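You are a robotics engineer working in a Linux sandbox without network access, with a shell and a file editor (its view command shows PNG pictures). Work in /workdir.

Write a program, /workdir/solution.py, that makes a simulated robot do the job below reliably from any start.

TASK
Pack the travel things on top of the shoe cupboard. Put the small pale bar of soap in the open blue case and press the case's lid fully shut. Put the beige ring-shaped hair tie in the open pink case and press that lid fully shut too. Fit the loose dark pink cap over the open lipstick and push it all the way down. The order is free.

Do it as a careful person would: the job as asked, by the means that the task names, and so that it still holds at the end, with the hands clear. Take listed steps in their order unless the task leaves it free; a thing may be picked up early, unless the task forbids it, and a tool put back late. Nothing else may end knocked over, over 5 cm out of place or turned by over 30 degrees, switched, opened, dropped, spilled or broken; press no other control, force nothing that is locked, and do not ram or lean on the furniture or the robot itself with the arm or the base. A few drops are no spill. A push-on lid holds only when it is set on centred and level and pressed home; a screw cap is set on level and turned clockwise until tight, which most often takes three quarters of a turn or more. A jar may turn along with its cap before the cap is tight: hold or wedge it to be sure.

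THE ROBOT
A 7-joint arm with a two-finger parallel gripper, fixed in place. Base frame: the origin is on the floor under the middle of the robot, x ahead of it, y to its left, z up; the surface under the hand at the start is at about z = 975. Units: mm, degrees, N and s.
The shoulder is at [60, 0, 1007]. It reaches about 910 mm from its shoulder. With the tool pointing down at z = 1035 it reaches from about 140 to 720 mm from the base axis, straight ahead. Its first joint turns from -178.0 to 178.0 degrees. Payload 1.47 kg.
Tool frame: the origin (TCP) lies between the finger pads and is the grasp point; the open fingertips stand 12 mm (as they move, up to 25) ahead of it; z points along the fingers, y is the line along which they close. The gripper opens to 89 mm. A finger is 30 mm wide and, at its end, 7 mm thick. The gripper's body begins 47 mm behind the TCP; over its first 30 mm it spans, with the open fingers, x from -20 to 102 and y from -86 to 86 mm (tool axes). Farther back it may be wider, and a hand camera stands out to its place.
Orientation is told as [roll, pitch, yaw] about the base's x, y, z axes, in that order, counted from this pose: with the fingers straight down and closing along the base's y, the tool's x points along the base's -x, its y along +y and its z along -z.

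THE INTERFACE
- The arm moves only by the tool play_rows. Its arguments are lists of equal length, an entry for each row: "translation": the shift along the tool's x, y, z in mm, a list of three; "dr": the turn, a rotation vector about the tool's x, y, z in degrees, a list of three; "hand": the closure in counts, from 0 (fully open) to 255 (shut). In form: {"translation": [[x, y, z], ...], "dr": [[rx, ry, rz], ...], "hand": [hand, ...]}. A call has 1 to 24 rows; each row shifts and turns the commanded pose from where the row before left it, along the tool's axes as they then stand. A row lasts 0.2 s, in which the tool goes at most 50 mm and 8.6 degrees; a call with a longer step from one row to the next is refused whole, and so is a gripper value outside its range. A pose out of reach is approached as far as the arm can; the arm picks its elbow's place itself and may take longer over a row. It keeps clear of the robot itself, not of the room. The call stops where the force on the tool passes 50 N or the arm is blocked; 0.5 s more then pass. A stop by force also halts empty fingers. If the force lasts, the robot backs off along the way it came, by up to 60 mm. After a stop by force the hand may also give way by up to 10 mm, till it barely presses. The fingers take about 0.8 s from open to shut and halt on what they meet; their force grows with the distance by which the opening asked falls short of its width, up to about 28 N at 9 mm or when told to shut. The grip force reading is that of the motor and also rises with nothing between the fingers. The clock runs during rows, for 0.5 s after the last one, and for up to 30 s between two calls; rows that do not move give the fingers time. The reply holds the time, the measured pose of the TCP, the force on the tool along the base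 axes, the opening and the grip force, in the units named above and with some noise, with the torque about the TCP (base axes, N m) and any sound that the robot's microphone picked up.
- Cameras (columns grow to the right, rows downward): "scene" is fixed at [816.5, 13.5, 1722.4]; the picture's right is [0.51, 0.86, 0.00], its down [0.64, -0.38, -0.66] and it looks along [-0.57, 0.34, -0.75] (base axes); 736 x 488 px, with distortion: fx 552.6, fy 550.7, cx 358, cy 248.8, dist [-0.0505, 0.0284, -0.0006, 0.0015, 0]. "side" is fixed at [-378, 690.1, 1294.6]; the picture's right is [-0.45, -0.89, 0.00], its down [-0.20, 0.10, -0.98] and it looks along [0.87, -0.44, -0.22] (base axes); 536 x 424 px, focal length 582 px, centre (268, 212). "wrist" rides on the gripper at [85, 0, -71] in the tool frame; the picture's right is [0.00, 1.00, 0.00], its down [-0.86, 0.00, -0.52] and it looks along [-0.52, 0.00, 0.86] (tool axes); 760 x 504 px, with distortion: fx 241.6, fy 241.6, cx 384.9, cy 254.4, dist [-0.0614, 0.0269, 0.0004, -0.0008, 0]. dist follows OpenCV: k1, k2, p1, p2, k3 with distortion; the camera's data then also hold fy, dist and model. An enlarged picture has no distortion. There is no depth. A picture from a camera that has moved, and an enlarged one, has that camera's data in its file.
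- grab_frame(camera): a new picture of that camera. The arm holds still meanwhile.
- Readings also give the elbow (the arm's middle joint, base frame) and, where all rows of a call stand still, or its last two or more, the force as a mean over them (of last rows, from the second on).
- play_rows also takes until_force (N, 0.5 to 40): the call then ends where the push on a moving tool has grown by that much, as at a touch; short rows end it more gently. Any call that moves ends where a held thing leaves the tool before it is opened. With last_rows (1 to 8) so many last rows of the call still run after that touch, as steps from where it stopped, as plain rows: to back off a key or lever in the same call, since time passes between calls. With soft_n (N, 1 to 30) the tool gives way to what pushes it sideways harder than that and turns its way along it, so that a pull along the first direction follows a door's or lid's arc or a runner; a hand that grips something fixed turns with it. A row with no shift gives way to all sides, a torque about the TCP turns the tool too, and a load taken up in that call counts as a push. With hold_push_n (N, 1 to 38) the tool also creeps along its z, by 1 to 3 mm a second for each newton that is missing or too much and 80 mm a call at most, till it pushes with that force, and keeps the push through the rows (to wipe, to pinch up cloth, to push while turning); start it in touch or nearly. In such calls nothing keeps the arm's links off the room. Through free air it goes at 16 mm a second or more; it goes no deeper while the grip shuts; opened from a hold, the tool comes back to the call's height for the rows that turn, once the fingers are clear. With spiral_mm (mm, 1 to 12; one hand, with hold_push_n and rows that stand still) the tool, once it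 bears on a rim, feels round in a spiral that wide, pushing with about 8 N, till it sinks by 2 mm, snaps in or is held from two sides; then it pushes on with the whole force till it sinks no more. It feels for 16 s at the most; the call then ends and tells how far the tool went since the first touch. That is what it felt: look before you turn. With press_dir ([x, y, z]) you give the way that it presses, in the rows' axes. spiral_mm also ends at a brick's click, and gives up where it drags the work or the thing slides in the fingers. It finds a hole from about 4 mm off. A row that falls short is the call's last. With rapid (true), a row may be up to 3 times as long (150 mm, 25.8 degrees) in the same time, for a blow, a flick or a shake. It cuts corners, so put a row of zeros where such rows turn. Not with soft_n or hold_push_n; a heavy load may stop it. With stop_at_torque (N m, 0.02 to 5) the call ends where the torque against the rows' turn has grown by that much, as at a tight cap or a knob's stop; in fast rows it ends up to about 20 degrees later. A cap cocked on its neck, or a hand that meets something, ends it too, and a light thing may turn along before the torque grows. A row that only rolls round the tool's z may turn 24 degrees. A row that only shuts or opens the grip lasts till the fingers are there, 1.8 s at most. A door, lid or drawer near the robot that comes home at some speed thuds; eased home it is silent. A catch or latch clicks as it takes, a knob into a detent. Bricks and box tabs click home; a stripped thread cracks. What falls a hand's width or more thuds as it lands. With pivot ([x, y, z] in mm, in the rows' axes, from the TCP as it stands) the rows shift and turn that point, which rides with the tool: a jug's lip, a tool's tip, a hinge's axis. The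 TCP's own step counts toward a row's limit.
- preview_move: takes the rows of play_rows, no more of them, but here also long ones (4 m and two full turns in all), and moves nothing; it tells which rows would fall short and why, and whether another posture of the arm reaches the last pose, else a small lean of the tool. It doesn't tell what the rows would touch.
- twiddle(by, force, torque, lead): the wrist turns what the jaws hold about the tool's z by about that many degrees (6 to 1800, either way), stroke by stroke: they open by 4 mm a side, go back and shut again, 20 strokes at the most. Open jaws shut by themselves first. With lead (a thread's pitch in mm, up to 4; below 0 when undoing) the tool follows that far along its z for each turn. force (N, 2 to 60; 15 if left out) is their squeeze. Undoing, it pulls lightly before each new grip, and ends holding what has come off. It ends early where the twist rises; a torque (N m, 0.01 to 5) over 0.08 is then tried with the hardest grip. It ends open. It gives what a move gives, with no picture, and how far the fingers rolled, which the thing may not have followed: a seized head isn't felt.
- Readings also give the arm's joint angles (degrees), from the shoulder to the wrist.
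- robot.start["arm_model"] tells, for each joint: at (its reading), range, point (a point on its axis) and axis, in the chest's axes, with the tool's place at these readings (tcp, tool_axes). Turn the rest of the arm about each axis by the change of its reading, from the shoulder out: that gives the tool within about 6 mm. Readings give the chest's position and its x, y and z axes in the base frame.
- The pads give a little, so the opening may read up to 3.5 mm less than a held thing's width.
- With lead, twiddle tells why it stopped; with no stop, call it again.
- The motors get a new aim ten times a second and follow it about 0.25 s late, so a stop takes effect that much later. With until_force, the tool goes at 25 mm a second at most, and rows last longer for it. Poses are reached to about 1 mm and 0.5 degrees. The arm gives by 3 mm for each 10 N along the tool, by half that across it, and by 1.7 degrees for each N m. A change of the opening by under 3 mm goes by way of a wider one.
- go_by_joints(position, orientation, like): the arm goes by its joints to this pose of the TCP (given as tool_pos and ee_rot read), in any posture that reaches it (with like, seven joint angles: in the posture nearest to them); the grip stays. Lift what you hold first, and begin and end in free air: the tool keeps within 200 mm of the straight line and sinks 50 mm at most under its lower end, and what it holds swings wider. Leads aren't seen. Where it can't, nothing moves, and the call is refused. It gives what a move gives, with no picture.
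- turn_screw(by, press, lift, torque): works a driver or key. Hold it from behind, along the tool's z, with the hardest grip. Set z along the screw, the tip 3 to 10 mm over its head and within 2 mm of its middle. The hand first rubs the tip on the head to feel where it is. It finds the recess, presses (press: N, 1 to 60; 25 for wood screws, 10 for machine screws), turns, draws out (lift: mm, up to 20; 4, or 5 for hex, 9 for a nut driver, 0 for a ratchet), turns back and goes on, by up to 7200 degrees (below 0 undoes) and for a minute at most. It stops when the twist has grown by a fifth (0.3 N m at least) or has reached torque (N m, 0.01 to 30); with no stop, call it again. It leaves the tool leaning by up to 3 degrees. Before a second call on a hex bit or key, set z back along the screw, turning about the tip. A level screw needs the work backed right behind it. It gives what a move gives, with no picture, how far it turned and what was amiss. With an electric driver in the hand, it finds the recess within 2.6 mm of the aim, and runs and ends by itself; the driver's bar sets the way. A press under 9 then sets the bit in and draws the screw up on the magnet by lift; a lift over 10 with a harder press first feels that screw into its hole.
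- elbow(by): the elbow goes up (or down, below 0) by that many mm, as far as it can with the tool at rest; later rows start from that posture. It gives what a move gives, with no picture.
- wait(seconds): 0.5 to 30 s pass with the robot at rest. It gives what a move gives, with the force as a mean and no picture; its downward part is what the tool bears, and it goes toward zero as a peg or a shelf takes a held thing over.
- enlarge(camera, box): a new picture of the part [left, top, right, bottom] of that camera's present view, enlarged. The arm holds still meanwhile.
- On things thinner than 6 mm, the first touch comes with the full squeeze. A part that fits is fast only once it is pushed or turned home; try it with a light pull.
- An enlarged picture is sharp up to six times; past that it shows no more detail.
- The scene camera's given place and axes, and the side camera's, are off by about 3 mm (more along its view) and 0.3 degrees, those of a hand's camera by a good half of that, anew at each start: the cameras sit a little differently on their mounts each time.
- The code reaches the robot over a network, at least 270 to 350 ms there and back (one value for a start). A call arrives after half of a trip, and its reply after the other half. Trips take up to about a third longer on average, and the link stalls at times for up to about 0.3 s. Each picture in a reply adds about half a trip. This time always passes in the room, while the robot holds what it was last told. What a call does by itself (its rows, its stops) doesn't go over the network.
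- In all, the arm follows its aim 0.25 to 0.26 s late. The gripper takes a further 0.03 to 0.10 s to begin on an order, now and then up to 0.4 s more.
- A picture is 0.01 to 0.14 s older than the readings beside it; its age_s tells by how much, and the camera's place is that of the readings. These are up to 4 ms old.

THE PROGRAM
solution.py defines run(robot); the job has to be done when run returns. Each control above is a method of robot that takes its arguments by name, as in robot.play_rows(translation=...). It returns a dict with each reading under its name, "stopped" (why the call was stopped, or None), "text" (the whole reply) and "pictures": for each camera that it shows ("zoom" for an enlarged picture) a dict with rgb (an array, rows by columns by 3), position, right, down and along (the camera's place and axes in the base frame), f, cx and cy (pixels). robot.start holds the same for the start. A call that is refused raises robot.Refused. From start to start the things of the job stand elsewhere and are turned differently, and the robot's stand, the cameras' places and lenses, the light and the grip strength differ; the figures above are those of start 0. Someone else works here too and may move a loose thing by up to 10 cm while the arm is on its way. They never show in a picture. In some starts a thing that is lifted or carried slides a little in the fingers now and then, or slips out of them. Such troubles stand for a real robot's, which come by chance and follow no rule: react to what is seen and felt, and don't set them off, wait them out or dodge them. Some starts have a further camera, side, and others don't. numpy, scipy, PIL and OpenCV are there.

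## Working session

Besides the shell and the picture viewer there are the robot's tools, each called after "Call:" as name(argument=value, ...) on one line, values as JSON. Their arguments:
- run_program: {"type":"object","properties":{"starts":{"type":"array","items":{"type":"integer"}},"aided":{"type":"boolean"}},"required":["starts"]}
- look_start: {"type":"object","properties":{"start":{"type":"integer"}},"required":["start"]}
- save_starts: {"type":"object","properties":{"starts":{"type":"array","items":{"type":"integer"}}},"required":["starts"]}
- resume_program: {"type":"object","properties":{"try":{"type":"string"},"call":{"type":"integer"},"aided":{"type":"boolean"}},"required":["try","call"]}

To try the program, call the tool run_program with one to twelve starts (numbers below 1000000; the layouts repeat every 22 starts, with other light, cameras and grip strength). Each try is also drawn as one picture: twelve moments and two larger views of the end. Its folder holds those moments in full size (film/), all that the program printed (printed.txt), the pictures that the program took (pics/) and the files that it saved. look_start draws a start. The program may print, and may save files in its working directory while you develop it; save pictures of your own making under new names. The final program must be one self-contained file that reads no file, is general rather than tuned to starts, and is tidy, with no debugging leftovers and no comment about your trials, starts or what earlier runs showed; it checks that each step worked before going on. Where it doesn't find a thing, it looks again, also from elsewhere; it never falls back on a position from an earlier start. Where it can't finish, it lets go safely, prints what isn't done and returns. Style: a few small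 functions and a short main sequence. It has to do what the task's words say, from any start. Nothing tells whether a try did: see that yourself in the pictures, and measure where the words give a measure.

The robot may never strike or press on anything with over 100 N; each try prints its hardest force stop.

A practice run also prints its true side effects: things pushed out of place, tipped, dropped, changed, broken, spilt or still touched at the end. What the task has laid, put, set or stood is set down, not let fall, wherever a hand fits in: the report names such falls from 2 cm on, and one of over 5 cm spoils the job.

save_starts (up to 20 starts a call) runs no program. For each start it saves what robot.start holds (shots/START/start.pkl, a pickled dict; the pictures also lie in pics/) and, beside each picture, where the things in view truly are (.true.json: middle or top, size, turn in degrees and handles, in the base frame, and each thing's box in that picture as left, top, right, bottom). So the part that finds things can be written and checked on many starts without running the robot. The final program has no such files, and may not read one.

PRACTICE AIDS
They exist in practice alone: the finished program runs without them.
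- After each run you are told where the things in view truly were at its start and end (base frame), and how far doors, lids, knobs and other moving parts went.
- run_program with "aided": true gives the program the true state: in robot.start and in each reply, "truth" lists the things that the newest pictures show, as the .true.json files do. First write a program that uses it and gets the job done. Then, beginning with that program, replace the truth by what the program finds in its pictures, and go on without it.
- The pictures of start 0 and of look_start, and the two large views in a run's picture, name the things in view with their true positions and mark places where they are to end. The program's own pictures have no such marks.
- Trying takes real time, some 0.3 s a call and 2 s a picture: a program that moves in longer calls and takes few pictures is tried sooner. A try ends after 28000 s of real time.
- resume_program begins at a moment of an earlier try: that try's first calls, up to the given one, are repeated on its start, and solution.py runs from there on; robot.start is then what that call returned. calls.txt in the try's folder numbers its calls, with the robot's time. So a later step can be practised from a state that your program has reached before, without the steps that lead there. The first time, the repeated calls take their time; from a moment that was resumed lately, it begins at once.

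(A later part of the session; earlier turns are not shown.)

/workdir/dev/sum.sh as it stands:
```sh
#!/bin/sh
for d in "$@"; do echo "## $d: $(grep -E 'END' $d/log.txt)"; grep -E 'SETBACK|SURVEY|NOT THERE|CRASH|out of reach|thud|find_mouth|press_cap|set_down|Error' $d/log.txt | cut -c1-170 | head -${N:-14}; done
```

Call:
run_program(starts=[3,4,6,9,10,11,12,13,14,15,16,17], aided=true)

```text
start 3: the program ran to its end; ended at 217 s after 102 calls; force stops 0; side effects: none; picture: runs/015_start3/film.png
truly, at the start (base frame, mm): guest soap middle [503.0, 448.0, 984.0], turned 72.0 degrees; travel soap case top [526.0, 175.0, 978.0], turned -142.0 degrees; travel soap case lid middle [551.0, 143.0, 1047.0], turned to 100.0 degrees (shut 0.0, open 140.0); hair tie middle [276.0, 429.0, 978.0], turned -53.0 degrees; travel soap case top [440.0, 343.0, 978.0], turned 90.0 degrees; travel soap case lid middle [400.0, 343.0, 1047.0], turned to 100.0 degrees (shut 0.0, open 140.0); lipstick middle [310.0, 354.0, 1008.0], turned -118.0 degrees; travel soap case middle [440.0, 343.0, 993.0], turned 90.0 degrees
truly, at the end (base frame, mm): guest soap middle [527.0, 174.0, 988.0], turned -53.0 degrees; travel soap case top [526.0, 176.0, 978.0], turned -142.0 degrees; travel soap case lid middle [526.0, 176.0, 1014.0], turned to -0.0 degrees (shut 0.0, open 140.0); hair tie middle [444.0, 345.0, 982.0], turned -104.0 degrees; travel soap case top [442.0, 344.0, 978.0], turned 90.0 degrees; travel soap case lid middle [443.0, 344.0, 1014.0], turned to -0.0 degrees (shut 0.0, open 140.0); lipstick middle [310.0, 355.0, 1008.0], turned -118.0 degrees; travel soap case middle [526.0, 176.0, 993.0], turned -142.0 degrees; travel soap case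 middle [442.0, 344.0, 993.0], turned 90.0 degrees; lipstick cap middle [310.0, 355.0, 1026.0], turned -128.0 degrees
truly, parts that move: travel soap case lid turns from 0 (shut) to 140 (open) degrees: 100 at the start, 100 to 100 on the way, 100 at the end; travel soap case lid turns from 0 (shut) to 140 (open) degrees: 100 at the start, 100 to 100 on the way, 100 at the end; travel soap case lid turns from 0 (shut) to 140 (open) degrees: 100 at the start, 100 to 100 on the way, 100 at the end; travel soap case lid turns from 0 (shut) to 140 (open) degrees: 11.4 at the start, 11.4 to 11.4 on the way, 11.4 at the end; travel soap case lid turns from 0 (shut) to 140 (open) degrees: -0 at the start, -0 to -0 on the way, -0 at the end; travel soap case lid turns from 0 (shut) to 140 (open) degrees: 12.2 at the start, -0 to 12.2 on the way, -0 at the end
there is no room for the hand at the soap

start 4: the program ran to its end; ended at 281 s after 138 calls; force stops 0; side effects: none; picture: runs/015_start4/film.png
truly, at the start (base frame, mm): guest soap middle [680.0, 156.0, 984.0], turned -80.0 degrees; travel soap case top [483.0, 212.0, 978.0], turned 37.0 degrees; travel soap case lid middle [458.0, 244.0, 1047.0], turned to 100.0 degrees (shut 0.0, open 140.0); hair tie middle [526.0, 511.0, 978.0], turned -177.0 degrees; travel soap case top [396.0, 354.0, 978.0], turned 132.0 degrees; travel soap case lid middle [365.0, 327.0, 1047.0], turned to 100.0 degrees (shut 0.0, open 140.0); lipstick middle [468.0, 293.0, 1008.0], turned -91.0 degrees; travel soap case middle [396.0, 354.0, 993.0], turned 132.0 degrees; leather shoe middle [239.0, 623.0, 1009.0], turned 45.0 degrees; lipstick cap middle [473.0, 475.0, 996.0], turned -135.0 degrees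; canvas shoe middle [119.0, 743.0, 1009.0], turned 45.0 degrees
truly, at the end (base frame, mm): guest soap middle [483.0, 214.0, 988.0], turned -142.0 degrees; travel soap case top [483.0, 212.0, 978.0], turned 37.0 degrees; travel soap case lid middle [484.0, 211.0, 1014.0], turned to -0.0 degrees (shut 0.0, open 140.0); hair tie middle [395.0, 355.0, 982.0], turned -17.0 degrees; travel soap case top [396.0, 354.0, 978.0], turned 132.0 degrees; travel soap case lid middle [396.0, 355.0, 1014.0], turned to -0.0 degrees (shut 0.0, open 140.0); lipstick middle [465.0, 294.0, 1008.0], turned -91.0 degrees; lipstick cap middle [465.0, 294.0, 1026.0], turned -138.0 degrees; travel soap case middle [483.0, 212.0, 993.0], turned 37.0 degrees; travel soap case middle [396.0, 354.0, 993.0], turned 132.0 degrees; leather shoe middle [239.0, 623.0, 1009.0], turned 45.0 degrees
truly, parts that move: travel soap case lid turns from 0 (shut) to 140 (open) degrees: 100 at the start, 9.8 to 100 on the way, 9.8 at the end; travel soap case lid turns from 0 (shut) to 140 (open) degrees: 100 at the start, 100 to 100 on the way, 100 at the end; travel soap case lid turns from 0 (shut) to 140 (open) degrees: -0 at the start, -0 to -0 on the way, -0 at the end; travel soap case lid turns from 0 (shut) to 140 (open) degrees: 10.7 at the start, -0 to 10.7 on the way, -0 at the end
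the hair tie slipped out of the fingers

start 6: the program ran to its end; ended at 210 s after 112 calls; force stops 0; side effects: none; picture: runs/015_start6/film.png
truly, at the start (base frame, mm): guest soap middle [567.0, 110.0, 984.0], turned -14.0 degrees; travel soap case top [464.0, 256.0, 978.0], turned 104.0 degrees; travel soap case lid middle [424.0, 246.0, 1047.0], turned to 100.0 degrees (shut 0.0, open 140.0); hair tie middle [385.0, 489.0, 978.0], turned -128.0 degrees; travel soap case top [338.0, 358.0, 978.0], turned -116.0 degrees; travel soap case lid middle [375.0, 340.0, 1047.0], turned to 100.0 degrees (shut 0.0, open 140.0); lipstick middle [530.0, 314.0, 1008.0], turned -70.0 degrees; travel soap case middle [464.0, 256.0, 993.0], turned 104.0 degrees; travel soap case middle [338.0, 358.0, 993.0], turned -116.0 degrees; lipstick cap middle [471.0, 414.0, 996.0], turned -135.0 degrees
truly, at the end (base frame, mm): guest soap middle [462.0, 255.0, 988.0], turned -75.0 degrees; travel soap case top [464.0, 256.0, 978.0], turned 105.0 degrees; travel soap case lid middle [465.0, 256.0, 1014.0], turned to -0.0 degrees (shut 0.0, open 140.0); hair tie middle [337.0, 359.0, 982.0], turned 164.0 degrees; travel soap case top [337.0, 360.0, 978.0], turned -116.0 degrees; travel soap case lid middle [337.0, 360.0, 1014.0], turned to -0.0 degrees (shut 0.0, open 140.0); lipstick middle [532.0, 316.0, 1008.0], turned -71.0 degrees; lipstick cap middle [532.0, 316.0, 1026.0], turned -124.0 degrees; travel soap case middle [464.0, 256.0, 993.0], turned 105.0 degrees; travel soap case middle [337.0, 360.0, 993.0], turned -116.0 degrees; leather shoe middle [237.0, 563.0, 1009.0], turned 45.0 degrees
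truly, parts that move: travel soap case lid turns from 0 (shut) to 140 (open) degrees: 100 at the start, 8.8 to 100 on the way, 8.8 at the end; travel soap case lid turns from 0 (shut) to 140 (open) degrees: 100 at the start, 100 to 100 on the way, 100 at the end; travel soap case lid turns from 0 (shut) to 140 (open) degrees: -0 at the start, -0 to -0 on the way, -0 at the end; travel soap case lid turns from 0 (shut) to 140 (open) degrees: 100 at the start, 100 to 100 on the way, 100 at the end; travel soap case lid turns from 0 (shut) to 140 (open) degrees: 10.1 at the start, 10.1 to 10.1 on the way, 10.1 at the end; travel soap case lid turns from 0 (shut) to 140 (open) degrees: -0 at the start, -0 to -0 on the way, -0 at the end

start 9: the program ran to its end; ended at 206 s after 104 calls; force stops 0; side effects: none; picture: runs/015_start9/film.png
truly, at the start (base frame, mm): guest soap middle [358.0, 237.0, 984.0], turned -120.0 degrees; travel soap case top [456.0, 175.0, 978.0], turned 120.0 degrees; travel soap case lid middle [421.0, 155.0, 1047.0], turned to 100.0 degrees (shut 0.0, open 140.0); hair tie middle [390.0, 525.0, 978.0], turned -142.0 degrees; travel soap case top [244.0, 398.0, 978.0], turned 11.0 degrees; travel soap case lid middle [236.0, 438.0, 1047.0], turned to 100.0 degrees (shut 0.0, open 140.0); lipstick middle [397.0, 392.0, 1008.0], turned 142.0 degrees; travel soap case middle [244.0, 398.0, 993.0], turned 11.0 degrees; lipstick cap middle [409.0, 468.0, 996.0], turned -135.0 degrees; travel soap case middle [456.0, 175.0, 993.0], turned 120.0 degrees; leather shoe middle [175.0, 617.0, 1009.0], turned 45.0 degrees
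truly, at the end (base frame, mm): guest soap middle [457.0, 175.0, 988.0], turned 119.0 degrees; travel soap case top [456.0, 175.0, 978.0], turned 120.0 degrees; travel soap case lid middle [457.0, 175.0, 1014.0], turned to -0.0 degrees (shut 0.0, open 140.0); hair tie middle [244.0, 398.0, 982.0], turned -140.0 degrees; travel soap case top [244.0, 398.0, 978.0], turned 11.0 degrees; travel soap case lid middle [244.0, 397.0, 1014.0], turned to -0.0 degrees (shut 0.0, open 140.0); lipstick middle [398.0, 394.0, 1008.0], turned 142.0 degrees; lipstick cap middle [398.0, 394.0, 1026.0], turned -129.0 degrees; travel soap case middle [244.0, 398.0, 993.0], turned 11.0 degrees; travel soap case middle [456.0, 175.0, 993.0], turned 120.0 degrees; leather shoe middle [175.0, 617.0, 1009.0], turned 45.0 degrees
truly, parts that move: travel soap case lid turns from 0 (shut) to 140 (open) degrees: 100 at the start, -0 to 100 on the way, -0 at the end; travel soap case lid turns from 0 (shut) to 140 (open) degrees: 100 at the start, 100 to 100 on the way, 100 at the end; travel soap case lid turns from 0 (shut) to 140 (open) degrees: 12.2 at the start, -0 to 12.2 on the way, -0 at the end

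start 10: the program ran to its end; ended at 218 s after 113 calls; force stops 0; side effects: none; picture: runs/015_start10/film.png
truly, at the start (base frame, mm): guest soap middle [597.0, 307.0, 984.0], turned -47.0 degrees; travel soap case top [487.0, 203.0, 978.0], turned 25.0 degrees; travel soap case lid middle [470.0, 240.0, 1047.0], turned to 100.0 degrees (shut 0.0, open 140.0); hair tie middle [436.0, 552.0, 978.0], turned -30.0 degrees; travel soap case top [238.0, 474.0, 978.0], turned -100.0 degrees; travel soap case lid middle [278.0, 467.0, 1047.0], turned to 100.0 degrees (shut 0.0, open 140.0); lipstick middle [584.0, 454.0, 1008.0], turned 116.0 degrees; travel soap case middle [487.0, 203.0, 993.0], turned 25.0 degrees
truly, at the end (base frame, mm): guest soap middle [487.0, 203.0, 988.0], turned -155.0 degrees; travel soap case top [487.0, 203.0, 978.0], turned 25.0 degrees; travel soap case lid middle [488.0, 203.0, 1014.0], turned to -0.0 degrees (shut 0.0, open 140.0); hair tie middle [236.0, 476.0, 982.0], turned -160.0 degrees; travel soap case top [237.0, 476.0, 978.0], turned -100.0 degrees; travel soap case lid middle [237.0, 476.0, 1014.0], turned to -0.0 degrees (shut 0.0, open 140.0); lipstick middle [581.0, 457.0, 1008.0], turned 119.0 degrees; lipstick cap middle [581.0, 457.0, 1026.0], turned -102.0 degrees; travel soap case middle [487.0, 203.0, 993.0], turned 25.0 degrees; travel soap case middle [237.0, 476.0, 993.0], turned -100.0 degrees; leather shoe middle [228.0, 634.0, 1009.0], turned 45.0 degrees
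truly, parts that move: travel soap case lid turns from 0 (shut) to 140 (open) degrees: 100 at the start, -0 to 100 on the way, -0 at the end; travel soap case lid turns from 0 (shut) to 140 (open) degrees: 100 at the start, 100 to 100 on the way, 100 at the end; travel soap case lid turns from 0 (shut) to 140 (open) degrees: 100 at the start, 100 to 100 on the way, 100 at the end; travel soap case lid turns from 0 (shut) to 140 (open) degrees: 11.9 at the start, 11.9 to 11.9 on the way, 11.9 at the end; travel soap case lid turns from 0 (shut) to 140 (open) degrees: -0 at the start, -0 to -0 on the way, -0 at the end

start 11: the program ran to its end; ended at 232 s after 126 calls; force stops 0; side effects: none; picture: runs/015_start11/film.png
truly, at the start (base frame, mm): guest soap middle [345.0, 236.0, 984.0], turned -120.0 degrees; travel soap case top [460.0, 156.0, 978.0], turned 35.0 degrees; travel soap case lid middle [437.0, 190.0, 1047.0], turned to 100.0 degrees (shut 0.0, open 140.0); hair tie middle [361.0, 550.0, 978.0], turned 172.0 degrees; travel soap case top [240.0, 385.0, 978.0], turned -57.0 degrees; travel soap case lid middle [275.0, 407.0, 1047.0], turned to 100.0 degrees (shut 0.0, open 140.0); lipstick middle [369.0, 365.0, 1008.0], turned 10.0 degrees; travel soap case middle [460.0, 156.0, 993.0], turned 35.0 degrees; travel soap case middle [240.0, 385.0, 993.0], turned -57.0 degrees; lipstick cap middle [366.0, 451.0, 996.0], turned -135.0 degrees
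truly, at the end (base frame, mm): guest soap middle [461.0, 158.0, 988.0], turned 37.0 degrees; travel soap case top [460.0, 156.0, 978.0], turned 35.0 degrees; travel soap case lid middle [461.0, 156.0, 1014.0], turned to -0.0 degrees (shut 0.0, open 140.0); hair tie middle [240.0, 385.0, 982.0], turned 76.0 degrees; travel soap case top [240.0, 385.0, 978.0], turned -57.0 degrees; travel soap case lid middle [240.0, 385.0, 1014.0], turned to -0.0 degrees (shut 0.0, open 140.0); lipstick middle [369.0, 366.0, 1008.0], turned 10.0 degrees; lipstick cap middle [369.0, 365.0, 1026.0], turned -144.0 degrees; travel soap case middle [240.0, 385.0, 993.0], turned -57.0 degrees; travel soap case middle [460.0, 156.0, 993.0], turned 35.0 degrees; leather shoe middle [133.0, 600.0, 1009.0], turned 45.0 degrees
truly, parts that move: travel soap case lid turns from 0 (shut) to 140 (open) degrees: 100 at the start, -0 to 100 on the way, -0 at the end; travel soap case lid turns from 0 (shut) to 140 (open) degrees: 100 at the start, 100 to 100 on the way, 100 at the end; travel soap case lid turns from 0 (shut) to 140 (open) degrees: 11.9 at the start, -0 to 11.9 on the way, -0 at the end

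start 12: the program ran to its end; ended at 236 s after 119 calls; force stops 0; side effects: none; picture: runs/015_start12/film.png
truly, at the start (base frame, mm): guest soap middle [711.0, 284.0, 984.0], turned 96.0 degrees; travel soap case top [535.0, 192.0, 978.0], turned -171.0 degrees; travel soap case lid middle [541.0, 152.0, 1047.0], turned to 100.0 degrees (shut 0.0, open 140.0); hair tie middle [428.0, 508.0, 978.0], turned -2.0 degrees; travel soap case top [389.0, 320.0, 978.0], turned -10.0 degrees; travel soap case lid middle [396.0, 360.0, 1047.0], turned to 100.0 degrees (shut 0.0, open 140.0); lipstick middle [493.0, 437.0, 1008.0], turned 43.0 degrees; travel soap case middle [389.0, 320.0, 993.0], turned -10.0 degrees; travel soap case middle [535.0, 192.0, 993.0], turned -171.0 degrees
truly, at the end (base frame, mm): guest soap middle [534.0, 189.0, 988.0], turned 9.0 degrees; travel soap case top [535.0, 193.0, 978.0], turned -171.0 degrees; travel soap case lid middle [535.0, 193.0, 1014.0], turned to -0.0 degrees (shut 0.0, open 140.0); hair tie middle [386.0, 316.0, 982.0], turned -101.0 degrees; travel soap case top [389.0, 320.0, 978.0], turned -10.0 degrees; travel soap case lid middle [389.0, 319.0, 1014.0], turned to -0.0 degrees (shut 0.0, open 140.0); lipstick middle [496.0, 436.0, 1008.0], turned 43.0 degrees; travel soap case middle [535.0, 193.0, 993.0], turned -171.0 degrees; travel soap case middle [389.0, 320.0, 993.0], turned -10.0 degrees; lipstick cap middle [496.0, 436.0, 1026.0], turned -122.0 degrees; leather shoe middle [320.0, 543.0, 1009.0], turned 45.0 degrees
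truly, parts that move: travel soap case lid turns from 0 (shut) to 140 (open) degrees: 100 at the start, 12.5 to 100 on the way, 12.5 at the end; travel soap case lid turns from 0 (shut) to 140 (open) degrees: 100 at the start, -0 to 100 on the way, -0 at the end; travel soap case lid turns from 0 (shut) to 140 (open) degrees: 100 at the start, 100 to 100 on the way, 100 at the end; travel soap case lid turns from 0 (shut) to 140 (open) degrees: -0 at the start, -0 to -0 on the way, -0 at the end
there is no room for the hand at the soap

start 13: the program ran to its end; ended at 223 s after 108 calls; force stops 0; side effects: none; picture: runs/015_start13/film.png
truly, at the start (base frame, mm): guest soap middle [618.0, 340.0, 984.0], turned 93.0 degrees; travel soap case lid middle [508.0, 198.0, 1047.0], turned to 100.0 degrees (shut 0.0, open 140.0); hair tie middle [497.0, 448.0, 978.0], turned -165.0 degrees; travel soap case top [401.0, 309.0, 978.0], turned -153.0 degrees; travel soap case lid middle [419.0, 273.0, 1047.0], turned to 100.0 degrees (shut 0.0, open 140.0); lipstick middle [361.0, 460.0, 1008.0], turned 63.0 degrees; travel soap case middle [401.0, 309.0, 993.0], turned -153.0 degrees; leather shoe middle [177.0, 615.0, 1009.0], turned 45.0 degrees; lipstick cap middle [410.0, 467.0, 996.0], turned -135.0 degrees
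truly, at the end (base frame, mm): guest soap middle [509.0, 237.0, 988.0], turned 0.0 degrees; travel soap case top [508.0, 239.0, 978.0], turned -180.0 degrees; travel soap case lid middle [508.0, 240.0, 1014.0], turned to -0.0 degrees (shut 0.0, open 140.0); hair tie middle [402.0, 311.0, 982.0], turned 104.0 degrees; travel soap case top [401.0, 310.0, 978.0], turned -153.0 degrees; travel soap case lid middle [400.0, 311.0, 1014.0], turned to -0.0 degrees (shut 0.0, open 140.0); lipstick middle [362.0, 461.0, 1008.0], turned 63.0 degrees; lipstick cap middle [362.0, 461.0, 1026.0], turned -131.0 degrees; travel soap case middle [401.0, 310.0, 993.0], turned -153.0 degrees; leather shoe middle [177.0, 615.0, 1009.0], turned 45.0 degrees; travel soap case middle [508.0, 239.0, 993.0], turned -180.0 degrees; canvas shoe middle [56.0, 736.0, 1009.0], turned 45.0 degrees
truly, parts that move: travel soap case lid turns from 0 (shut) to 140 (open) degrees: 100 at the start, -0 to 100 on the way, -0 at the end; travel soap case lid turns from 0 (shut) to 140 (open) degrees: 100 at the start, 100 to 100 on the way, 100 at the end; travel soap case lid turns from 0 (shut) to 140 (open) degrees: 12.6 at the start, -0 to 12.6 on the way, -0 at the end

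start 14: the program ran to its end; ended at 220 s after 109 calls; force stops 0; side effects: none; picture: runs/015_start14/film.png
truly, at the start (base frame, mm): guest soap middle [644.0, 240.0, 984.0], turned -82.0 degrees; travel soap case top [442.0, 253.0, 978.0], turned 6.0 degrees; travel soap case lid middle [438.0, 293.0, 1047.0], turned to 100.0 degrees (shut 0.0, open 140.0); hair tie middle [406.0, 510.0, 978.0], turned -29.0 degrees; travel soap case top [293.0, 353.0, 978.0], turned -57.0 degrees; travel soap case lid middle [328.0, 375.0, 1047.0], turned to 100.0 degrees (shut 0.0, open 140.0); lipstick middle [465.0, 357.0, 1008.0], turned 107.0 degrees; travel soap case middle [442.0, 253.0, 993.0], turned 6.0 degrees; travel soap case middle [293.0, 353.0, 993.0], turned -57.0 degrees
truly, at the end (base frame, mm): guest soap middle [443.0, 254.0, 988.0], turned -173.0 degrees; travel soap case top [443.0, 253.0, 978.0], turned 6.0 degrees; travel soap case lid middle [443.0, 252.0, 1014.0], turned to -0.0 degrees (shut 0.0, open 140.0); hair tie middle [295.0, 353.0, 982.0], turned -88.0 degrees; travel soap case top [293.0, 354.0, 978.0], turned -57.0 degrees; travel soap case lid middle [293.0, 354.0, 1014.0], turned to -0.0 degrees (shut 0.0, open 140.0); lipstick middle [466.0, 361.0, 1008.0], turned 107.0 degrees; lipstick cap middle [466.0, 361.0, 1026.0], turned 36.0 degrees; travel soap case middle [443.0, 253.0, 993.0], turned 6.0 degrees; travel soap case middle [293.0, 354.0, 993.0], turned -57.0 degrees; leather shoe middle [232.0, 560.0, 1009.0], turned 45.0 degrees
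truly, parts that move: travel soap case lid turns from 0 (shut) to 140 (open) degrees: 100 at the start, 11.8 to 100 on the way, 11.8 at the end; travel soap case lid turns from 0 (shut) to 140 (open) degrees: 100 at the start, 100 to 100 on the way, 100 at the end; travel soap case lid turns from 0 (shut) to 140 (open) degrees: -0 at the start, -0 to -0 on the way, -0 at the end; travel soap case lid turns from 0 (shut) to 140 (open) degrees: 100 at the start, -0 to 100 on the way, -0 at the end; travel soap case lid turns from 0 (shut) to 140 (open) degrees: 13.1 at the start, 13.1 to 13.1 on the way, 13.1 at the end

start 15: the program ran to its end; ended at 210 s after 106 calls; force stops 0; side effects: none; picture: runs/015_start15/film.png
truly, at the start (base frame, mm): guest soap middle [602.0, 324.0, 984.0], turned 2.0 degrees; travel soap case top [463.0, 262.0, 978.0], turned -128.0 degrees; travel soap case lid middle [495.0, 237.0, 1047.0], turned to 100.0 degrees (shut 0.0, open 140.0); hair tie middle [550.0, 437.0, 978.0], turned -5.0 degrees; travel soap case top [368.0, 339.0, 978.0], turned -177.0 degrees; travel soap case lid middle [370.0, 299.0, 1047.0], turned to 100.0 degrees (shut 0.0, open 140.0); lipstick middle [279.0, 455.0, 1008.0], turned -178.0 degrees; travel soap case middle [368.0, 339.0, 993.0], turned -177.0 degrees; travel soap case middle [463.0, 262.0, 993.0], turned -128.0 degrees; lipstick cap middle [428.0, 442.0, 996.0], turned -135.0 degrees; leather shoe middle [194.0, 591.0, 1009.0], turned 45.0 degrees
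truly, at the end (base frame, mm): guest soap middle [465.0, 263.0, 988.0], turned 41.0 degrees; travel soap case top [464.0, 263.0, 978.0], turned -128.0 degrees; travel soap case lid middle [463.0, 263.0, 1014.0], turned to -0.0 degrees (shut 0.0, open 140.0); hair tie middle [368.0, 341.0, 982.0], turned -51.0 degrees; travel soap case top [369.0, 342.0, 978.0], turned -177.0 degrees; travel soap case lid middle [369.0, 342.0, 1014.0], turned to -0.0 degrees (shut 0.0, open 140.0); lipstick middle [279.0, 459.0, 1008.0], turned -177.0 degrees; lipstick cap middle [279.0, 459.0, 1026.0], turned -149.0 degrees; travel soap case middle [369.0, 342.0, 993.0], turned -177.0 degrees; leather shoe middle [194.0, 591.0, 1009.0], turned 45.0 degrees; travel soap case middle [464.0, 263.0, 993.0], turned -128.0 degrees; canvas shoe middle [74.0, 711.0, 1009.0], turned 45.0 degrees
truly, parts that move: travel soap case lid turns from 0 (shut) to 140 (open) degrees: 100 at the start, 11.5 to 100 on the way, 11.5 at the end; travel soap case lid turns from 0 (shut) to 140 (open) degrees: 100 at the start, 100 to 100 on the way, 100 at the end; travel soap case lid turns from 0 (shut) to 140 (open) degrees: -0 at the start, -0 to -0 on the way, -0 at the end; travel soap case lid turns from 0 (shut) to 140 (open) degrees: 11.3 at the start, 11.3 to 11.3 on the way, 11.3 at the end; travel soap case lid turns from 0 (shut) to 140 (open) degrees: -0 at the start, -0 to -0 on the way, -0 at the end

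start 16: the program ran to its end; ended at 198 s after 106 calls; force stops 0; side effects: none; picture: runs/015_start16/film.png
truly, at the start (base frame, mm): guest soap middle [393.0, 399.0, 984.0], turned 141.0 degrees; travel soap case top [481.0, 125.0, 978.0], turned 159.0 degrees; travel soap case lid middle [466.0, 87.0, 1047.0], turned to 100.0 degrees (shut 0.0, open 140.0); hair tie middle [317.0, 494.0, 978.0], turned -76.0 degrees; travel soap case top [262.0, 378.0, 978.0], turned 146.0 degrees; travel soap case lid middle [239.0, 345.0, 1047.0], turned to 100.0 degrees (shut 0.0, open 140.0); lipstick middle [477.0, 403.0, 1008.0], turned 87.0 degrees; travel soap case middle [262.0, 378.0, 993.0], turned 146.0 degrees; lipstick cap middle [428.0, 449.0, 996.0], turned -135.0 degrees; leather shoe middle [194.0, 598.0, 1009.0], turned 45.0 degrees; travel soap case middle [481.0, 125.0, 993.0], turned 159.0 degrees
truly, at the end (base frame, mm): guest soap middle [482.0, 124.0, 988.0], turned 160.0 degrees; travel soap case top [481.0, 125.0, 978.0], turned 159.0 degrees; travel soap case lid middle [481.0, 125.0, 1014.0], turned to -0.0 degrees (shut 0.0, open 140.0); hair tie middle [263.0, 379.0, 982.0], turned -79.0 degrees; travel soap case top [263.0, 380.0, 978.0], turned 146.0 degrees; travel soap case lid middle [264.0, 380.0, 1014.0], turned to -0.0 degrees (shut 0.0, open 140.0); lipstick middle [479.0, 403.0, 1008.0], turned 88.0 degrees; lipstick cap middle [479.0, 403.0, 1026.0], turned -135.0 degrees; travel soap case middle [263.0, 380.0, 993.0], turned 146.0 degrees; travel soap case middle [481.0, 125.0, 993.0], turned 159.0 degrees; leather shoe middle [194.0, 598.0, 1009.0], turned 45.0 degrees
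truly, parts that move: travel soap case lid turns from 0 (shut) to 140 (open) degrees: 100 at the start, -0 to 100 on the way, -0 at the end; travel soap case lid turns from 0 (shut) to 140 (open) degrees: 100 at the start, 100 to 100 on the way, 100 at the end; travel soap case lid turns from 0 (shut) to 140 (open) degrees: 10.9 at the start, 10.9 to 10.9 on the way, 10.9 at the end; travel soap case lid turns from 0 (shut) to 140 (open) degrees: -0 at the start, -0 to -0 on the way, -0 at the end

start 17: the program ran to its end; ended at 208 s after 111 calls; force stops 0; side effects: none; picture: runs/015_start17/film.png
truly, at the start (base frame, mm): guest soap middle [554.0, 367.0, 984.0], turned 121.0 degrees; travel soap case top [592.0, 219.0, 978.0], turned -108.0 degrees; travel soap case lid middle [630.0, 206.0, 1047.0], turned to 100.0 degrees (shut 0.0, open 140.0); hair tie middle [314.0, 424.0, 978.0], turned 78.0 degrees; travel soap case top [357.0, 333.0, 978.0], turned -143.0 degrees; travel soap case lid middle [382.0, 301.0, 1047.0], turned to 100.0 degrees (shut 0.0, open 140.0); lipstick middle [423.0, 167.0, 1008.0], turned 132.0 degrees; travel soap case middle [592.0, 219.0, 993.0], turned -108.0 degrees; travel soap case middle [357.0, 333.0, 993.0], turned -143.0 degrees
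truly, at the end (base frame, mm): guest soap middle [594.0, 217.0, 988.0], turned 72.0 degrees; travel soap case top [592.0, 218.0, 978.0], turned -108.0 degrees; travel soap case lid middle [591.0, 218.0, 1014.0], turned to -0.0 degrees (shut 0.0, open 140.0); hair tie middle [357.0, 335.0, 982.0], turned 47.0 degrees; travel soap case top [357.0, 334.0, 978.0], turned -143.0 degrees; travel soap case lid middle [357.0, 335.0, 1014.0], turned to -0.0 degrees (shut 0.0, open 140.0); lipstick middle [423.0, 168.0, 1008.0], turned 132.0 degrees; lipstick cap middle [423.0, 168.0, 1026.0], turned -143.0 degrees; travel soap case middle [592.0, 218.0, 993.0], turned -108.0 degrees; travel soap case middle [357.0, 334.0, 993.0], turned -143.0 degrees; leather shoe middle [249.0, 543.0, 1009.0], turned 45.0 degrees
truly, parts that move: travel soap case lid turns from 0 (shut) to 140 (open) degrees: 100 at the start, -0 to 100 on the way, -0 at the end; travel soap case lid turns from 0 (shut) to 140 (open) degrees: 100 at the start, 100 to 100 on the way, 100 at the end; travel soap case lid turns from 0 (shut) to 140 (open) degrees: 12.4 at the start, 12.4 to 12.4 on the way, 12.4 at the end; travel soap case lid turns from 0 (shut) to 140 (open) degrees: -0 at the start, -0 to -0 on the way, -0 at the end
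```

```bash
cd /workdir; sh dev/sum.sh runs/015_*; grep -h -E 'slide|offset' runs/015_*/log.txt | cut -c1-110 | paste - - | cut -c1-170
```

```text
## runs/015_start10: 113  217.8 END real 315
 58  119.5     . 0 {'by': 200} [235.8, 476.8, 1141.3] F [0.9, -0.1, -0.1] g 40.20 19.90 j 37 10 40 79 -92 elbow !! out of reach, approached as far as the arm can: row 1
 67  137.0     . 0 {'by': 200} [236.3, 475.2, 1141.3] F [-0.1, 0.5, -0.5] g 48.00 0.00 j 37 9 40 80 -94 elbow !! out of reach, approached as far as the arm can: row 1
 71  141.4     . 0 {'by': 200} [267.7, 468.3, 1140.8] F [-1.1, -0.4, 0.1] g 48.00 0.10 j 33 12 39 77 -99 elbow !! out of reach, approached as far as the arm can: row 1
 75  145.8     . 0 {'by': 200} [311.6, 460.2, 1140.1] F [-0.5, 0.3, 0.1] g 0.40 17.70 j 32 15 37 73 -103 elbow !! out of reach, approached as far as the arm can: row 1
 82  163.3     . 0 {'by': 200} [230.0, 476.7, 1104.6] F [-0.8, -0.4, 0.5] g 0.40 16.90 j 34 8 41 87 -96 elbow !! out of reach, approached as far as the arm can: row 1
 96  187.2     . 0 {'by': 200} [579.3, 453.6, 1105.2] F [-0.1, -0.1, -0.2] g 20.60 22.90 j 36 37 14 48 -151 elbow !! out of reach, approached as far as the arm can: row 1
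## runs/015_start11: 126  232.3 END real 368
 16   31.5 NOT THERE
## runs/015_start12: 119  235.7 END real 366
 17   33.8 NOT THERE
 20   37.3 SETBACK approach there is no room for the hand at the soap
## runs/015_start13: 108  222.9 END real 340
 14   34.1     . 0 {'by': 200} [613.1, 339.4, 1140.4] F [-0.7, -0.3, 0.2] g 68.90 0.00 j 40 31 -12 50 -154 elbow !! out of reach, approached as far as the arm can: row 1
## runs/015_start14: 109  219.7 END real 325
## runs/015_start15: 106  210.1 END real 329
## runs/015_start16: 106  197.8 END real 314
## runs/015_start17: 111  207.9 END real 325
 23   44.8     . 0 {'by': 200} [590.1, 219.4, 1138.5] F [-0.3, 1.0, -0.4] g 52.80 26.90 j 60 10 -36 85 44 elbow !! out of reach, approached as far as the arm can: row 1
 27   51.8     . 0 {'by': 200} [606.1, 215.7, 1139.6] F [-1.2, 1.4, 0.4] g 52.80 27.10 j 31 25 -13 56 38 elbow !! out of reach, approached as far as the arm can: row 1
## runs/015_start3: 102  216.5 END real 342
  9   13.8 SETBACK approach there is no room for the hand at the soap
## runs/015_start4: 138  280.8 END real 397
 13   27.6     . 0 {'by': 200} [682.0, 150.9, 1139.4] F [-0.9, 0.5, -0.3] g 68.90 0.10 j 30 35 -34 46 -5 elbow !! out of reach, approached as far as the arm can: row 1
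 21   43.8     . 0 {'by': 200} [677.3, 156.7, 1002.7] F [-0.2, 0.1, 0.3] g 53.00 23.90 j 26 36 -18 62 -2 elbow !! out of reach, approached as far as the arm can: row 1
 58  123.3 SETBACK go the hair tie slipped out of the fingers
 59  125.9 SURVEY
## runs/015_start6: 112  210.3 END real 318
 13   24.2     . 0 {'by': 200} [565.9, 109.9, 1141.7] F [0.4, 0.1, 0.8] g 68.80 0.10 j 45 13 -40 75 -71 elbow !! out of reach, approached as far as the arm can: row 1
 21   39.5     . 0 {'by': 200} [566.3, 109.7, 1001.5] F [-0.2, -0.1, 0.6] g 53.10 25.60 j 50 11 -41 101 -67 elbow !! out of reach, approached as far as the arm can: row 1
 25   46.4     . 0 {'by': 200} [463.9, 255.8, 1138.4] F [0.2, 0.2, -0.3] g 52.60 26.20 j 65 8 -37 80 14 elbow !! out of reach, approached as far as the arm can: row 1
 34   63.2     . 0 {'by': 200} [463.3, 254.4, 1140.4] F [-0.4, 0.4, 0.8] g 61.00 0.10 j 61 8 -33 80 14 elbow !! out of reach, approached as far as the arm can: row 1
 47   89.6     . 0 {'by': 200} [471.1, 258.6, 1139.8] F [0.1, 0.1, 0.9] g 0.00 20.90 j 61 4 -30 84 16 elbow !! out of reach, approached as far as the arm can: row 1
## runs/015_start9: 104  205.9 END real 296
103  193.1   slide [-0.8, 0.0, 0.5] err [-0.6, 0.4, 0.4] tilt 0.00	103  193.1   offset [1.1, 1.0, -0.6]
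107  196.6   slide [-0.8, 0.0, 0.5] err [-0.3, 0.3, 0.3] tilt 0.00	107  196.6   offset [0.1, -0.1, -0.2]
108  207.8   slide [-0.2, 0.0, 1.2] err [-1.3, -0.4, 1.4] tilt 0.00	108  207.8   offset [1.3, -0.4, -1.4]
112  211.3   slide [-0.2, 0.0, 1.2] err [-1.0, -0.4, 0.8] tilt 0.00	112  211.3   offset [-1.9, 0.1, 0.3]
116  214.8   slide [-0.2, 0.0, 1.2] err [-1.2, 0.2, 1.2] tilt 0.00	116  214.8   offset [1.9, 0.5, -0.2]
120  218.4   slide [-0.2, 0.0, 1.2] err [-1.1, -0.3, 1.0] tilt 0.00	120  218.4   offset [-0.4, 0.2, 0.1]
 75  141.6   slide [-1.0, 0.0, 1.2] err [-0.7, -0.3, 0.8] tilt 0.00	 75  141.6   offset [0.6, -1.9, -0.8]
 79  145.1   slide [-1.5, 0.0, 1.8] err [-2.2, -0.3, 1.7] tilt 0.00	 79  145.1   offset [0.9, 0.1, -0.7]
 98  202.8   slide [0.2, 0.0, 0.8] err [-1.6, 0.2, 1.1] tilt 1.00	 98  202.8   offset [1.2, -0.0, -0.1]
102  206.7   slide [0.2, 0.0, 0.8] err [-0.7, -0.3, 1.0] tilt 1.00	102  206.7   offset [-0.2, -0.2, 0.1]
 99  200.2   slide [-1.8, 0.0, 0.8] err [-1.8, -0.5, 1.5] tilt 0.00	 99  200.2   offset [2.6, -0.9, -1.6]
103  204.0   slide [-1.8, 0.0, 0.8] err [-2.0, -0.4, 1.2] tilt 0.00	103  204.0   offset [0.5, -0.2, -0.2]
 96  189.9   slide [2.0, 0.0, 1.0] err [-0.4, 0.4, 1.2] tilt 0.00	 96  189.9   offset [-0.1, 2.2, -1.2]
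100  194.1   slide [1.8, 0.0, 1.0] err [-1.1, 0.2, 0.7] tilt 0.00	100  194.1   offset [1.1, 0.2, 0.3]
 96  175.4   slide [-0.8, 0.0, -0.2] err [-1.3, -0.6, 1.3] tilt 1.00	 96  175.4   offset [0.1, 1.3, 1.6]
100  179.1   slide [-1.0, 0.0, 0.0] err [-1.4, -0.1, 2.1] tilt 1.00	100  179.1   offset [1.0, 0.2, -0.1]
105  194.4   slide [-0.2, 0.0, 0.8] err [-0.5, -0.2, 1.1] tilt 0.00	105  194.4   offset [-0.5, -0.1, -0.2]
 63  122.0   slide [0.5, 0.0, 0.2] err [-0.1, -0.5, -0.1] tilt 0.00	 63  122.0   offset [1.0, -0.2, 0.2]
124  252.1   slide [0.2, 0.0, 0.0] err [-0.8, 0.1, -0.4] tilt 0.00	124  252.1   offset [2.8, -2.8, -2.6]
128  256.1   slide [0.2, 0.0, 0.0] err [-0.4, -0.5, -0.2] tilt 0.00	128  256.1   offset [-1.2, -0.0, 1.2]
132  260.0   slide [-0.5, 0.0, 1.0] err [-1.2, 0.3, 1.1] tilt 0.00	132  260.0   offset [0.6, -0.0, -1.1]
102  191.8   slide [-0.2, 0.0, 0.2] err [-0.7, -0.1, 0.7] tilt 0.00	102  191.8   offset [1.6, 0.8, 0.2]
106  195.2   slide [-0.2, 0.0, 0.0] err [-0.5, -0.0, 0.1] tilt 0.00	106  195.2   offset [-0.4, 0.6, -0.0]
 98  190.4   slide [0.0, 0.0, 0.8] err [-1.1, 0.1, 0.3] tilt 0.00	 98  190.4   offset [-0.4, 0.4, -0.3]
```

```bash
cd /workdir; grep -h 'spiral_mm' runs/015_*/log.txt | sed 's/.*!!//' | cut -c1-260; echo; grep -h 'elbow' runs/015_*/log.txt | cut -c1-200 | head; echo; for d in runs/015_*; do grep -E ' j ' $d/log.txt | sed 's/.* j //' | awk -v d=$d '{if($3>a)a=$3; if($3<b)b=$3; if($5>c)c=$5; if($5<e)e=$5} END{print d,"j3",b,a,"j7",e,c}'; done; grep -h 'TRUTH' runs/015_*/log.txt | cut -c1-150 | head -50
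```

```text
 the tool went since the first touch: [-2.9, 1.8, -0.9] heard: snap stopped in row 4: it sank and bears again, or is held from two sides; the commanded pose is now the measured one
 the tool went since the first touch: [-0.3, 0.9, -14.2] heard: snap stopped in row 4: it sank and bears again, or is held from two sides; the commanded pose is now the measured one
 the tool went since the first touch: [1.5, -0.3, -14.2] heard: snap stopped in row 4: it sank and bears again, or is held from two sides; the commanded pose is now the measured one
 the tool went since the first touch: [0.6, 0.5, -0.8] heard: snap stopped in row 4: it sank and bears again, or is held from two sides; the commanded pose is now the measured one
 the tool went since the first touch: [0.8, 1.8, -0.9] heard: snap stopped in row 4: it sank and bears again, or is held from two sides; the commanded pose is now the measured one
 the tool went since the first touch: [0.4, 1.3, -0.8] heard: snap stopped in row 4: it sank and bears again, or is held from two sides; the commanded pose is now the measured one
 the tool went since the first touch: [1.6, -2.0, -14.4] heard: snap stopped in row 4: it sank and bears again, or is held from two sides; the commanded pose is now the measured one
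 the tool went since the first touch: [-0.6, 0.4, -14.1] heard: snap stopped in row 4: it sank and bears again, or is held from two sides; the commanded pose is now the measured one
 the tool went since the first touch: [-0.3, 2.2, -0.9] heard: snap stopped in row 4: it sank and bears again, or is held from two sides; the commanded pose is now the measured one
 the tool went since the first touch: [-3.3, 1.8, -14.6] heard: snap stopped in row 4: it sank and bears again, or is held from two sides; the commanded pose is now the measured one
 the tool went since the first touch: [0.4, 1.6, -0.9] heard: snap stopped in row 4: it sank and bears again, or is held from two sides; the commanded pose is now the measured one
 the tool went since the first touch: [0.3, 0.9, -0.8] heard: snap stopped in row 4: it sank and bears again, or is held from two sides; the commanded pose is now the measured one

 58  119.5     . 0 {'by': 200} [235.8, 476.8, 1141.3] F [0.9, -0.1, -0.1] g 40.20 19.90 j 37 10 40 79 -92 elbow !! out of reach, approached as far as the arm can: row 1
 67  137.0     . 0 {'by': 200} [236.3, 475.2, 1141.3] F [-0.1, 0.5, -0.5] g 48.00 0.00 j 37 9 40 80 -94 elbow !! out of reach, approached as far as the arm can: row 1
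 71  141.4     . 0 {'by': 200} [267.7, 468.3, 1140.8] F [-1.1, -0.4, 0.1] g 48.00 0.10 j 33 12 39 77 -99 elbow !! out of reach, approached as far as the arm can: row 1
 75  145.8     . 0 {'by': 200} [311.6, 460.2, 1140.1] F [-0.5, 0.3, 0.1] g 0.40 17.70 j 32 15 37 73 -103 elbow !! out of reach, approached as far as the arm can: row 1
 82  163.3     . 0 {'by': 200} [230.0, 476.7, 1104.6] F [-0.8, -0.4, 0.5] g 0.40 16.90 j 34 8 41 87 -96 elbow !! out of reach, approached as far as the arm can: row 1
 96  187.2     . 0 {'by': 200} [579.3, 453.6, 1105.2] F [-0.1, -0.1, -0.2] g 20.60 22.90 j 36 37 14 48 -151 elbow !! out of reach, approached as far as the arm can: row 1
 14   34.1     . 0 {'by': 200} [613.1, 339.4, 1140.4] F [-0.7, -0.3, 0.2] g 68.90 0.00 j 40 31 -12 50 -154 elbow !! out of reach, approached as far as the arm can: row 1
 23   44.8     . 0 {'by': 200} [590.1, 219.4, 1138.5] F [-0.3, 1.0, -0.4] g 52.80 26.90 j 60 10 -36 85 44 elbow !! out of reach, approached as far as the arm can: row 1
 27   51.8     . 0 {'by': 200} [606.1, 215.7, 1139.6] F [-1.2, 1.4, 0.4] g 52.80 27.10 j 31 25 -13 56 38 elbow !! out of reach, approached as far as the arm can: row 1
 13   27.6     . 0 {'by': 200} [682.0, 150.9, 1139.4] F [-0.9, 0.5, -0.3] g 68.90 0.10 j 30 35 -34 46 -5 elbow !! out of reach, approached as far as the arm can: row 1

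runs/015_start10 j3 -10 41 j7 -157 117
runs/015_start11 j3 -17 31 j7 -156 116
runs/015_start12 j3 -29 32 j7 -161 146
runs/015_start13 j3 -34 22 j7 -163 26
runs/015_start14 j3 -14 32 j7 -161 139
runs/015_start15 j3 -14 32 j7 -117 14
runs/015_start16 j3 -25 25 j7 -56 22
runs/015_start17 j3 -36 23 j7 -142 45
runs/015_start3 j3 -17 31 j7 -114 156
runs/015_start4 j3 -39 20 j7 -148 149
runs/015_start6 j3 -44 26 j7 -167 28
runs/015_start9 j3 -22 27 j7 -102 152
 33   63.3   TRUTH soap [487.0, 203.0, 1028.0, -154.0, 0.0] -> [487.0, 203.0, 988.0, -155.0, 0.0]
 70  139.4   TRUTH hair tie [236.0, 473.0, 1021.0, -160.0, 0.0] -> [237.0, 475.0, 982.0, -160.0, 0.0]
 16   31.5   TRUTH soap [345.0, 236.0, 984.0, -120.0, 0.0] -> [406.0, 236.0, 984.0, -120.0, 0.0]
 44   85.0   TRUTH soap [459.0, 159.0, 1030.0, 36.0, 0.0] -> [461.0, 158.0, 988.0, 37.0, 0.0]
 79  160.4   TRUTH hair tie [240.0, 384.0, 1024.0, 76.0, 6.0] -> [240.0, 384.0, 982.0, 76.0, 0.0]
 17   33.8   TRUTH soap [711.0, 284.0, 984.0, 96.0, 0.0] -> [685.0, 361.0, 984.0, 96.0, 0.0]
 46   91.4   TRUTH hair tie [390.0, 318.0, 1025.0, -93.0, 5.0] -> [386.0, 316.0, 982.0, -101.0, 0.0]
 88  171.6   TRUTH lipstick [493.0, 437.0, 1008.0, 43.0, 0.0] -> [496.0, 436.0, 1008.0, 43.0, 0.0]
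 88  171.6   TRUTH cap [493.0, 437.0, 1073.0, -122.0, 0.0] -> [496.0, 436.0, 1026.0, -122.0, 0.0]
109  212.9   TRUTH soap [536.0, 187.0, 1024.0, 9.0, 5.0] -> [533.0, 189.0, 988.0, 9.0, 0.0]
 35   78.7   TRUTH soap [507.0, 237.0, 1032.0, 0.0, 15.0] -> [509.0, 237.0, 988.0, 0.0, 0.0]
 69  153.2   TRUTH hair tie [400.0, 309.0, 1024.0, 102.0, 5.0] -> [402.0, 309.0, 982.0, 104.0, 0.0]
 33   64.7   TRUTH soap [442.0, 252.0, 1029.0, -174.0, 0.0] -> [442.0, 254.0, 988.0, -173.0, 0.0]
 69  145.2   TRUTH hair tie [292.0, 352.0, 1024.0, -89.0, 5.0] -> [295.0, 352.0, 982.0, -88.0, 0.0]
 33   67.2   TRUTH soap [464.0, 262.0, 1028.0, 41.0, 0.0] -> [465.0, 263.0, 988.0, 41.0, 0.0]
 67  139.4   TRUTH hair tie [368.0, 340.0, 1022.0, -52.0, 5.0] -> [367.0, 339.0, 982.0, -51.0, 0.0]
 33   61.1   TRUTH soap [480.0, 123.0, 1028.0, 159.0, 2.0] -> [481.0, 124.0, 988.0, 160.0, 0.0]
 67  128.2   TRUTH hair tie [262.0, 378.0, 1024.0, -79.0, 5.0] -> [262.0, 378.0, 982.0, -79.0, 0.0]
 41   73.5   TRUTH soap [594.0, 219.0, 1030.0, 72.0, 12.0] -> [594.0, 217.0, 988.0, 72.0, 0.0]
 76  146.9   TRUTH hair tie [357.0, 333.0, 1025.0, 46.0, 5.0] -> [357.0, 334.0, 982.0, 47.0, 0.0]
 34   68.7   TRUTH hair tie [441.0, 343.0, 1024.0, -103.0, 5.0] -> [442.0, 344.0, 982.0, -104.0, 0.0]
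 71  145.7   TRUTH cap [308.0, 353.0, 1072.0, -128.0, 0.0] -> [310.0, 355.0, 1026.0, -128.0, 0.0]
 92  192.9   TRUTH soap [527.0, 174.0, 1019.0, -53.0, 0.0] -> [527.0, 174.0, 988.0, -53.0, 0.0]
 35   69.7   TRUTH soap [484.0, 212.0, 1028.0, -142.0, 0.0] -> [483.0, 214.0, 988.0, -142.0, 0.0]
 62  132.8   TRUTH hair tie [526.0, 511.0, 978.0, -177.0, 0.0] -> [530.0, 506.0, 978.0, -166.0, 0.0]
 95  201.2   TRUTH hair tie [397.0, 355.0, 1023.0, -18.0, 3.0] -> [395.0, 355.0, 982.0, -17.0, 0.0]
 37   65.8   TRUTH soap [460.0, 257.0, 1025.0, -75.0, 7.0] -> [461.0, 255.0, 988.0, -75.0, 0.0]
 73  141.8   TRUTH hair tie [337.0, 357.0, 1023.0, 165.0, 5.0] -> [338.0, 358.0, 982.0, 164.0, 0.0]
 34   66.5   TRUTH soap [457.0, 174.0, 1030.0, 119.0, 0.0] -> [457.0, 175.0, 988.0, 119.0, 0.0]
 69  141.8   TRUTH hair tie [244.0, 398.0, 1023.0, -141.0, 5.0] -> [244.0, 399.0, 982.0, -140.0, 0.0]
```

```bash
cd /workdir; grep -E ' j |SURVEY|==' runs/015_start4/log.txt | sed -n '38,75p' | sed -E 's/F \[[^]]*\] g [0-9. ]*//; s/!!.*//' | cut -c1-120
```

```text
 43   88.4     . 1  [487.4, 204.8, 1045.9] j 40 -1 -14 105 79 
 44   90.3     . 5  [486.6, 204.5, 1140.6] j 39 1 -14 87 78 
 44   90.3 == pick hair tie
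 45   96.3     . 24  [473.4, 357.3, 1139.8] j 38 15 3 70 -63 
 46  100.8     . 17  [525.2, 512.7, 1138.1] j 43 34 13 50 -147 
 47  102.3     . 2  [525.3, 512.6, 1138.6] j 43 33 13 50 -147 
 49  104.5     . 1  [528.7, 510.6, 1141.7] j 42 34 13 48 -147 
 50  109.4     . 5 {'until_force': 4} [527.8, 508.5, 1045.5] j 42 40 13 51 -147 
 51  110.8     . 2  [528.0, 508.3, 1045.3] j 42 40 13 51 -147 
 53  113.9     . 1 {'until_force': 3} [528.4, 511.7, 1009.1] j 42 42 13 52 -146 
 54  116.3     . 9 {'until_force': 2} [529.2, 511.6, 998.2] j 42 42 13 55 -146  
 55  117.4     . 1  [529.1, 511.7, 999.3] j 42 42 13 55 -146 
 56  119.7     . 5  [529.0, 511.5, 1001.7] j 42 42 13 55 -146 
 56  119.7 == put_in pink case
 57  121.2     . 24  [532.5, 511.5, 1031.7] j 43 44 13 47 -147  
 58  123.3     . 5  [531.7, 510.6, 1026.2] j 43 44 13 47 -147 
 59  125.9     . 8  [470.0, 447.7, 1136.0] j 39 32 17 46 -148 
 59  125.9 SURVEY
 60  131.5     . 23  [296.5, 506.7, 1222.2] j 61 10 8 67 23 
 61  132.8     . 2  [296.8, 506.8, 1221.3] j 61 10 8 67 23 
 63  135.6     . 5  [433.2, 367.6, 1228.8] j 46 1 -1 78 -1 
 64  136.9     . 2  [433.6, 367.8, 1228.1] j 46 1 -1 78 -1 
 66  139.4     . 5  [564.2, 242.3, 1224.7] j 32 10 -10 67 -23 
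 67  140.7     . 2  [564.3, 241.9, 1224.5] j 32 10 -10 67 -23 
 68  140.7 == pick hair tie
 69  150.1     . 24  [475.3, 434.2, 1142.0] j 60 31 -26 49 144 
 70  151.8     . 4  [531.8, 506.1, 1137.1] j 61 34 -29 51 148 
 71  153.1     . 2  [532.0, 506.0, 1136.7] j 61 34 -29 52 148 
 73  155.2     . 1  [530.2, 508.0, 1140.3] j 61 35 -29 51 148 
 74  160.1     . 5 {'until_force': 4} [529.6, 506.7, 1046.2] j 57 45 -26 44 149 
 75  161.4     . 2  [529.9, 506.8, 1045.6] j 57 45 -26 44 149 
 77  164.5     . 1 {'until_force': 3} [530.5, 506.0, 1010.0] j 60 42 -27 55 147 
 78  167.1     . 9 {'until_force': 2} [532.5, 507.1, 997.9] j 60 43 -26 56 147  
 79  168.1     . 1  [532.5, 507.1, 1000.2] j 60 43 -26 56 147 
 80  170.4     . 5  [532.6, 507.9, 1001.8] j 60 43 -26 56 147 
 80  170.4 == put_in pink case
 81  176.2     . 24  [413.8, 377.3, 1139.1] j 59 9 -14 78 46 
 82  178.7     . 8  [393.5, 351.7, 1140.3] j 55 14 -11 69 4 
```

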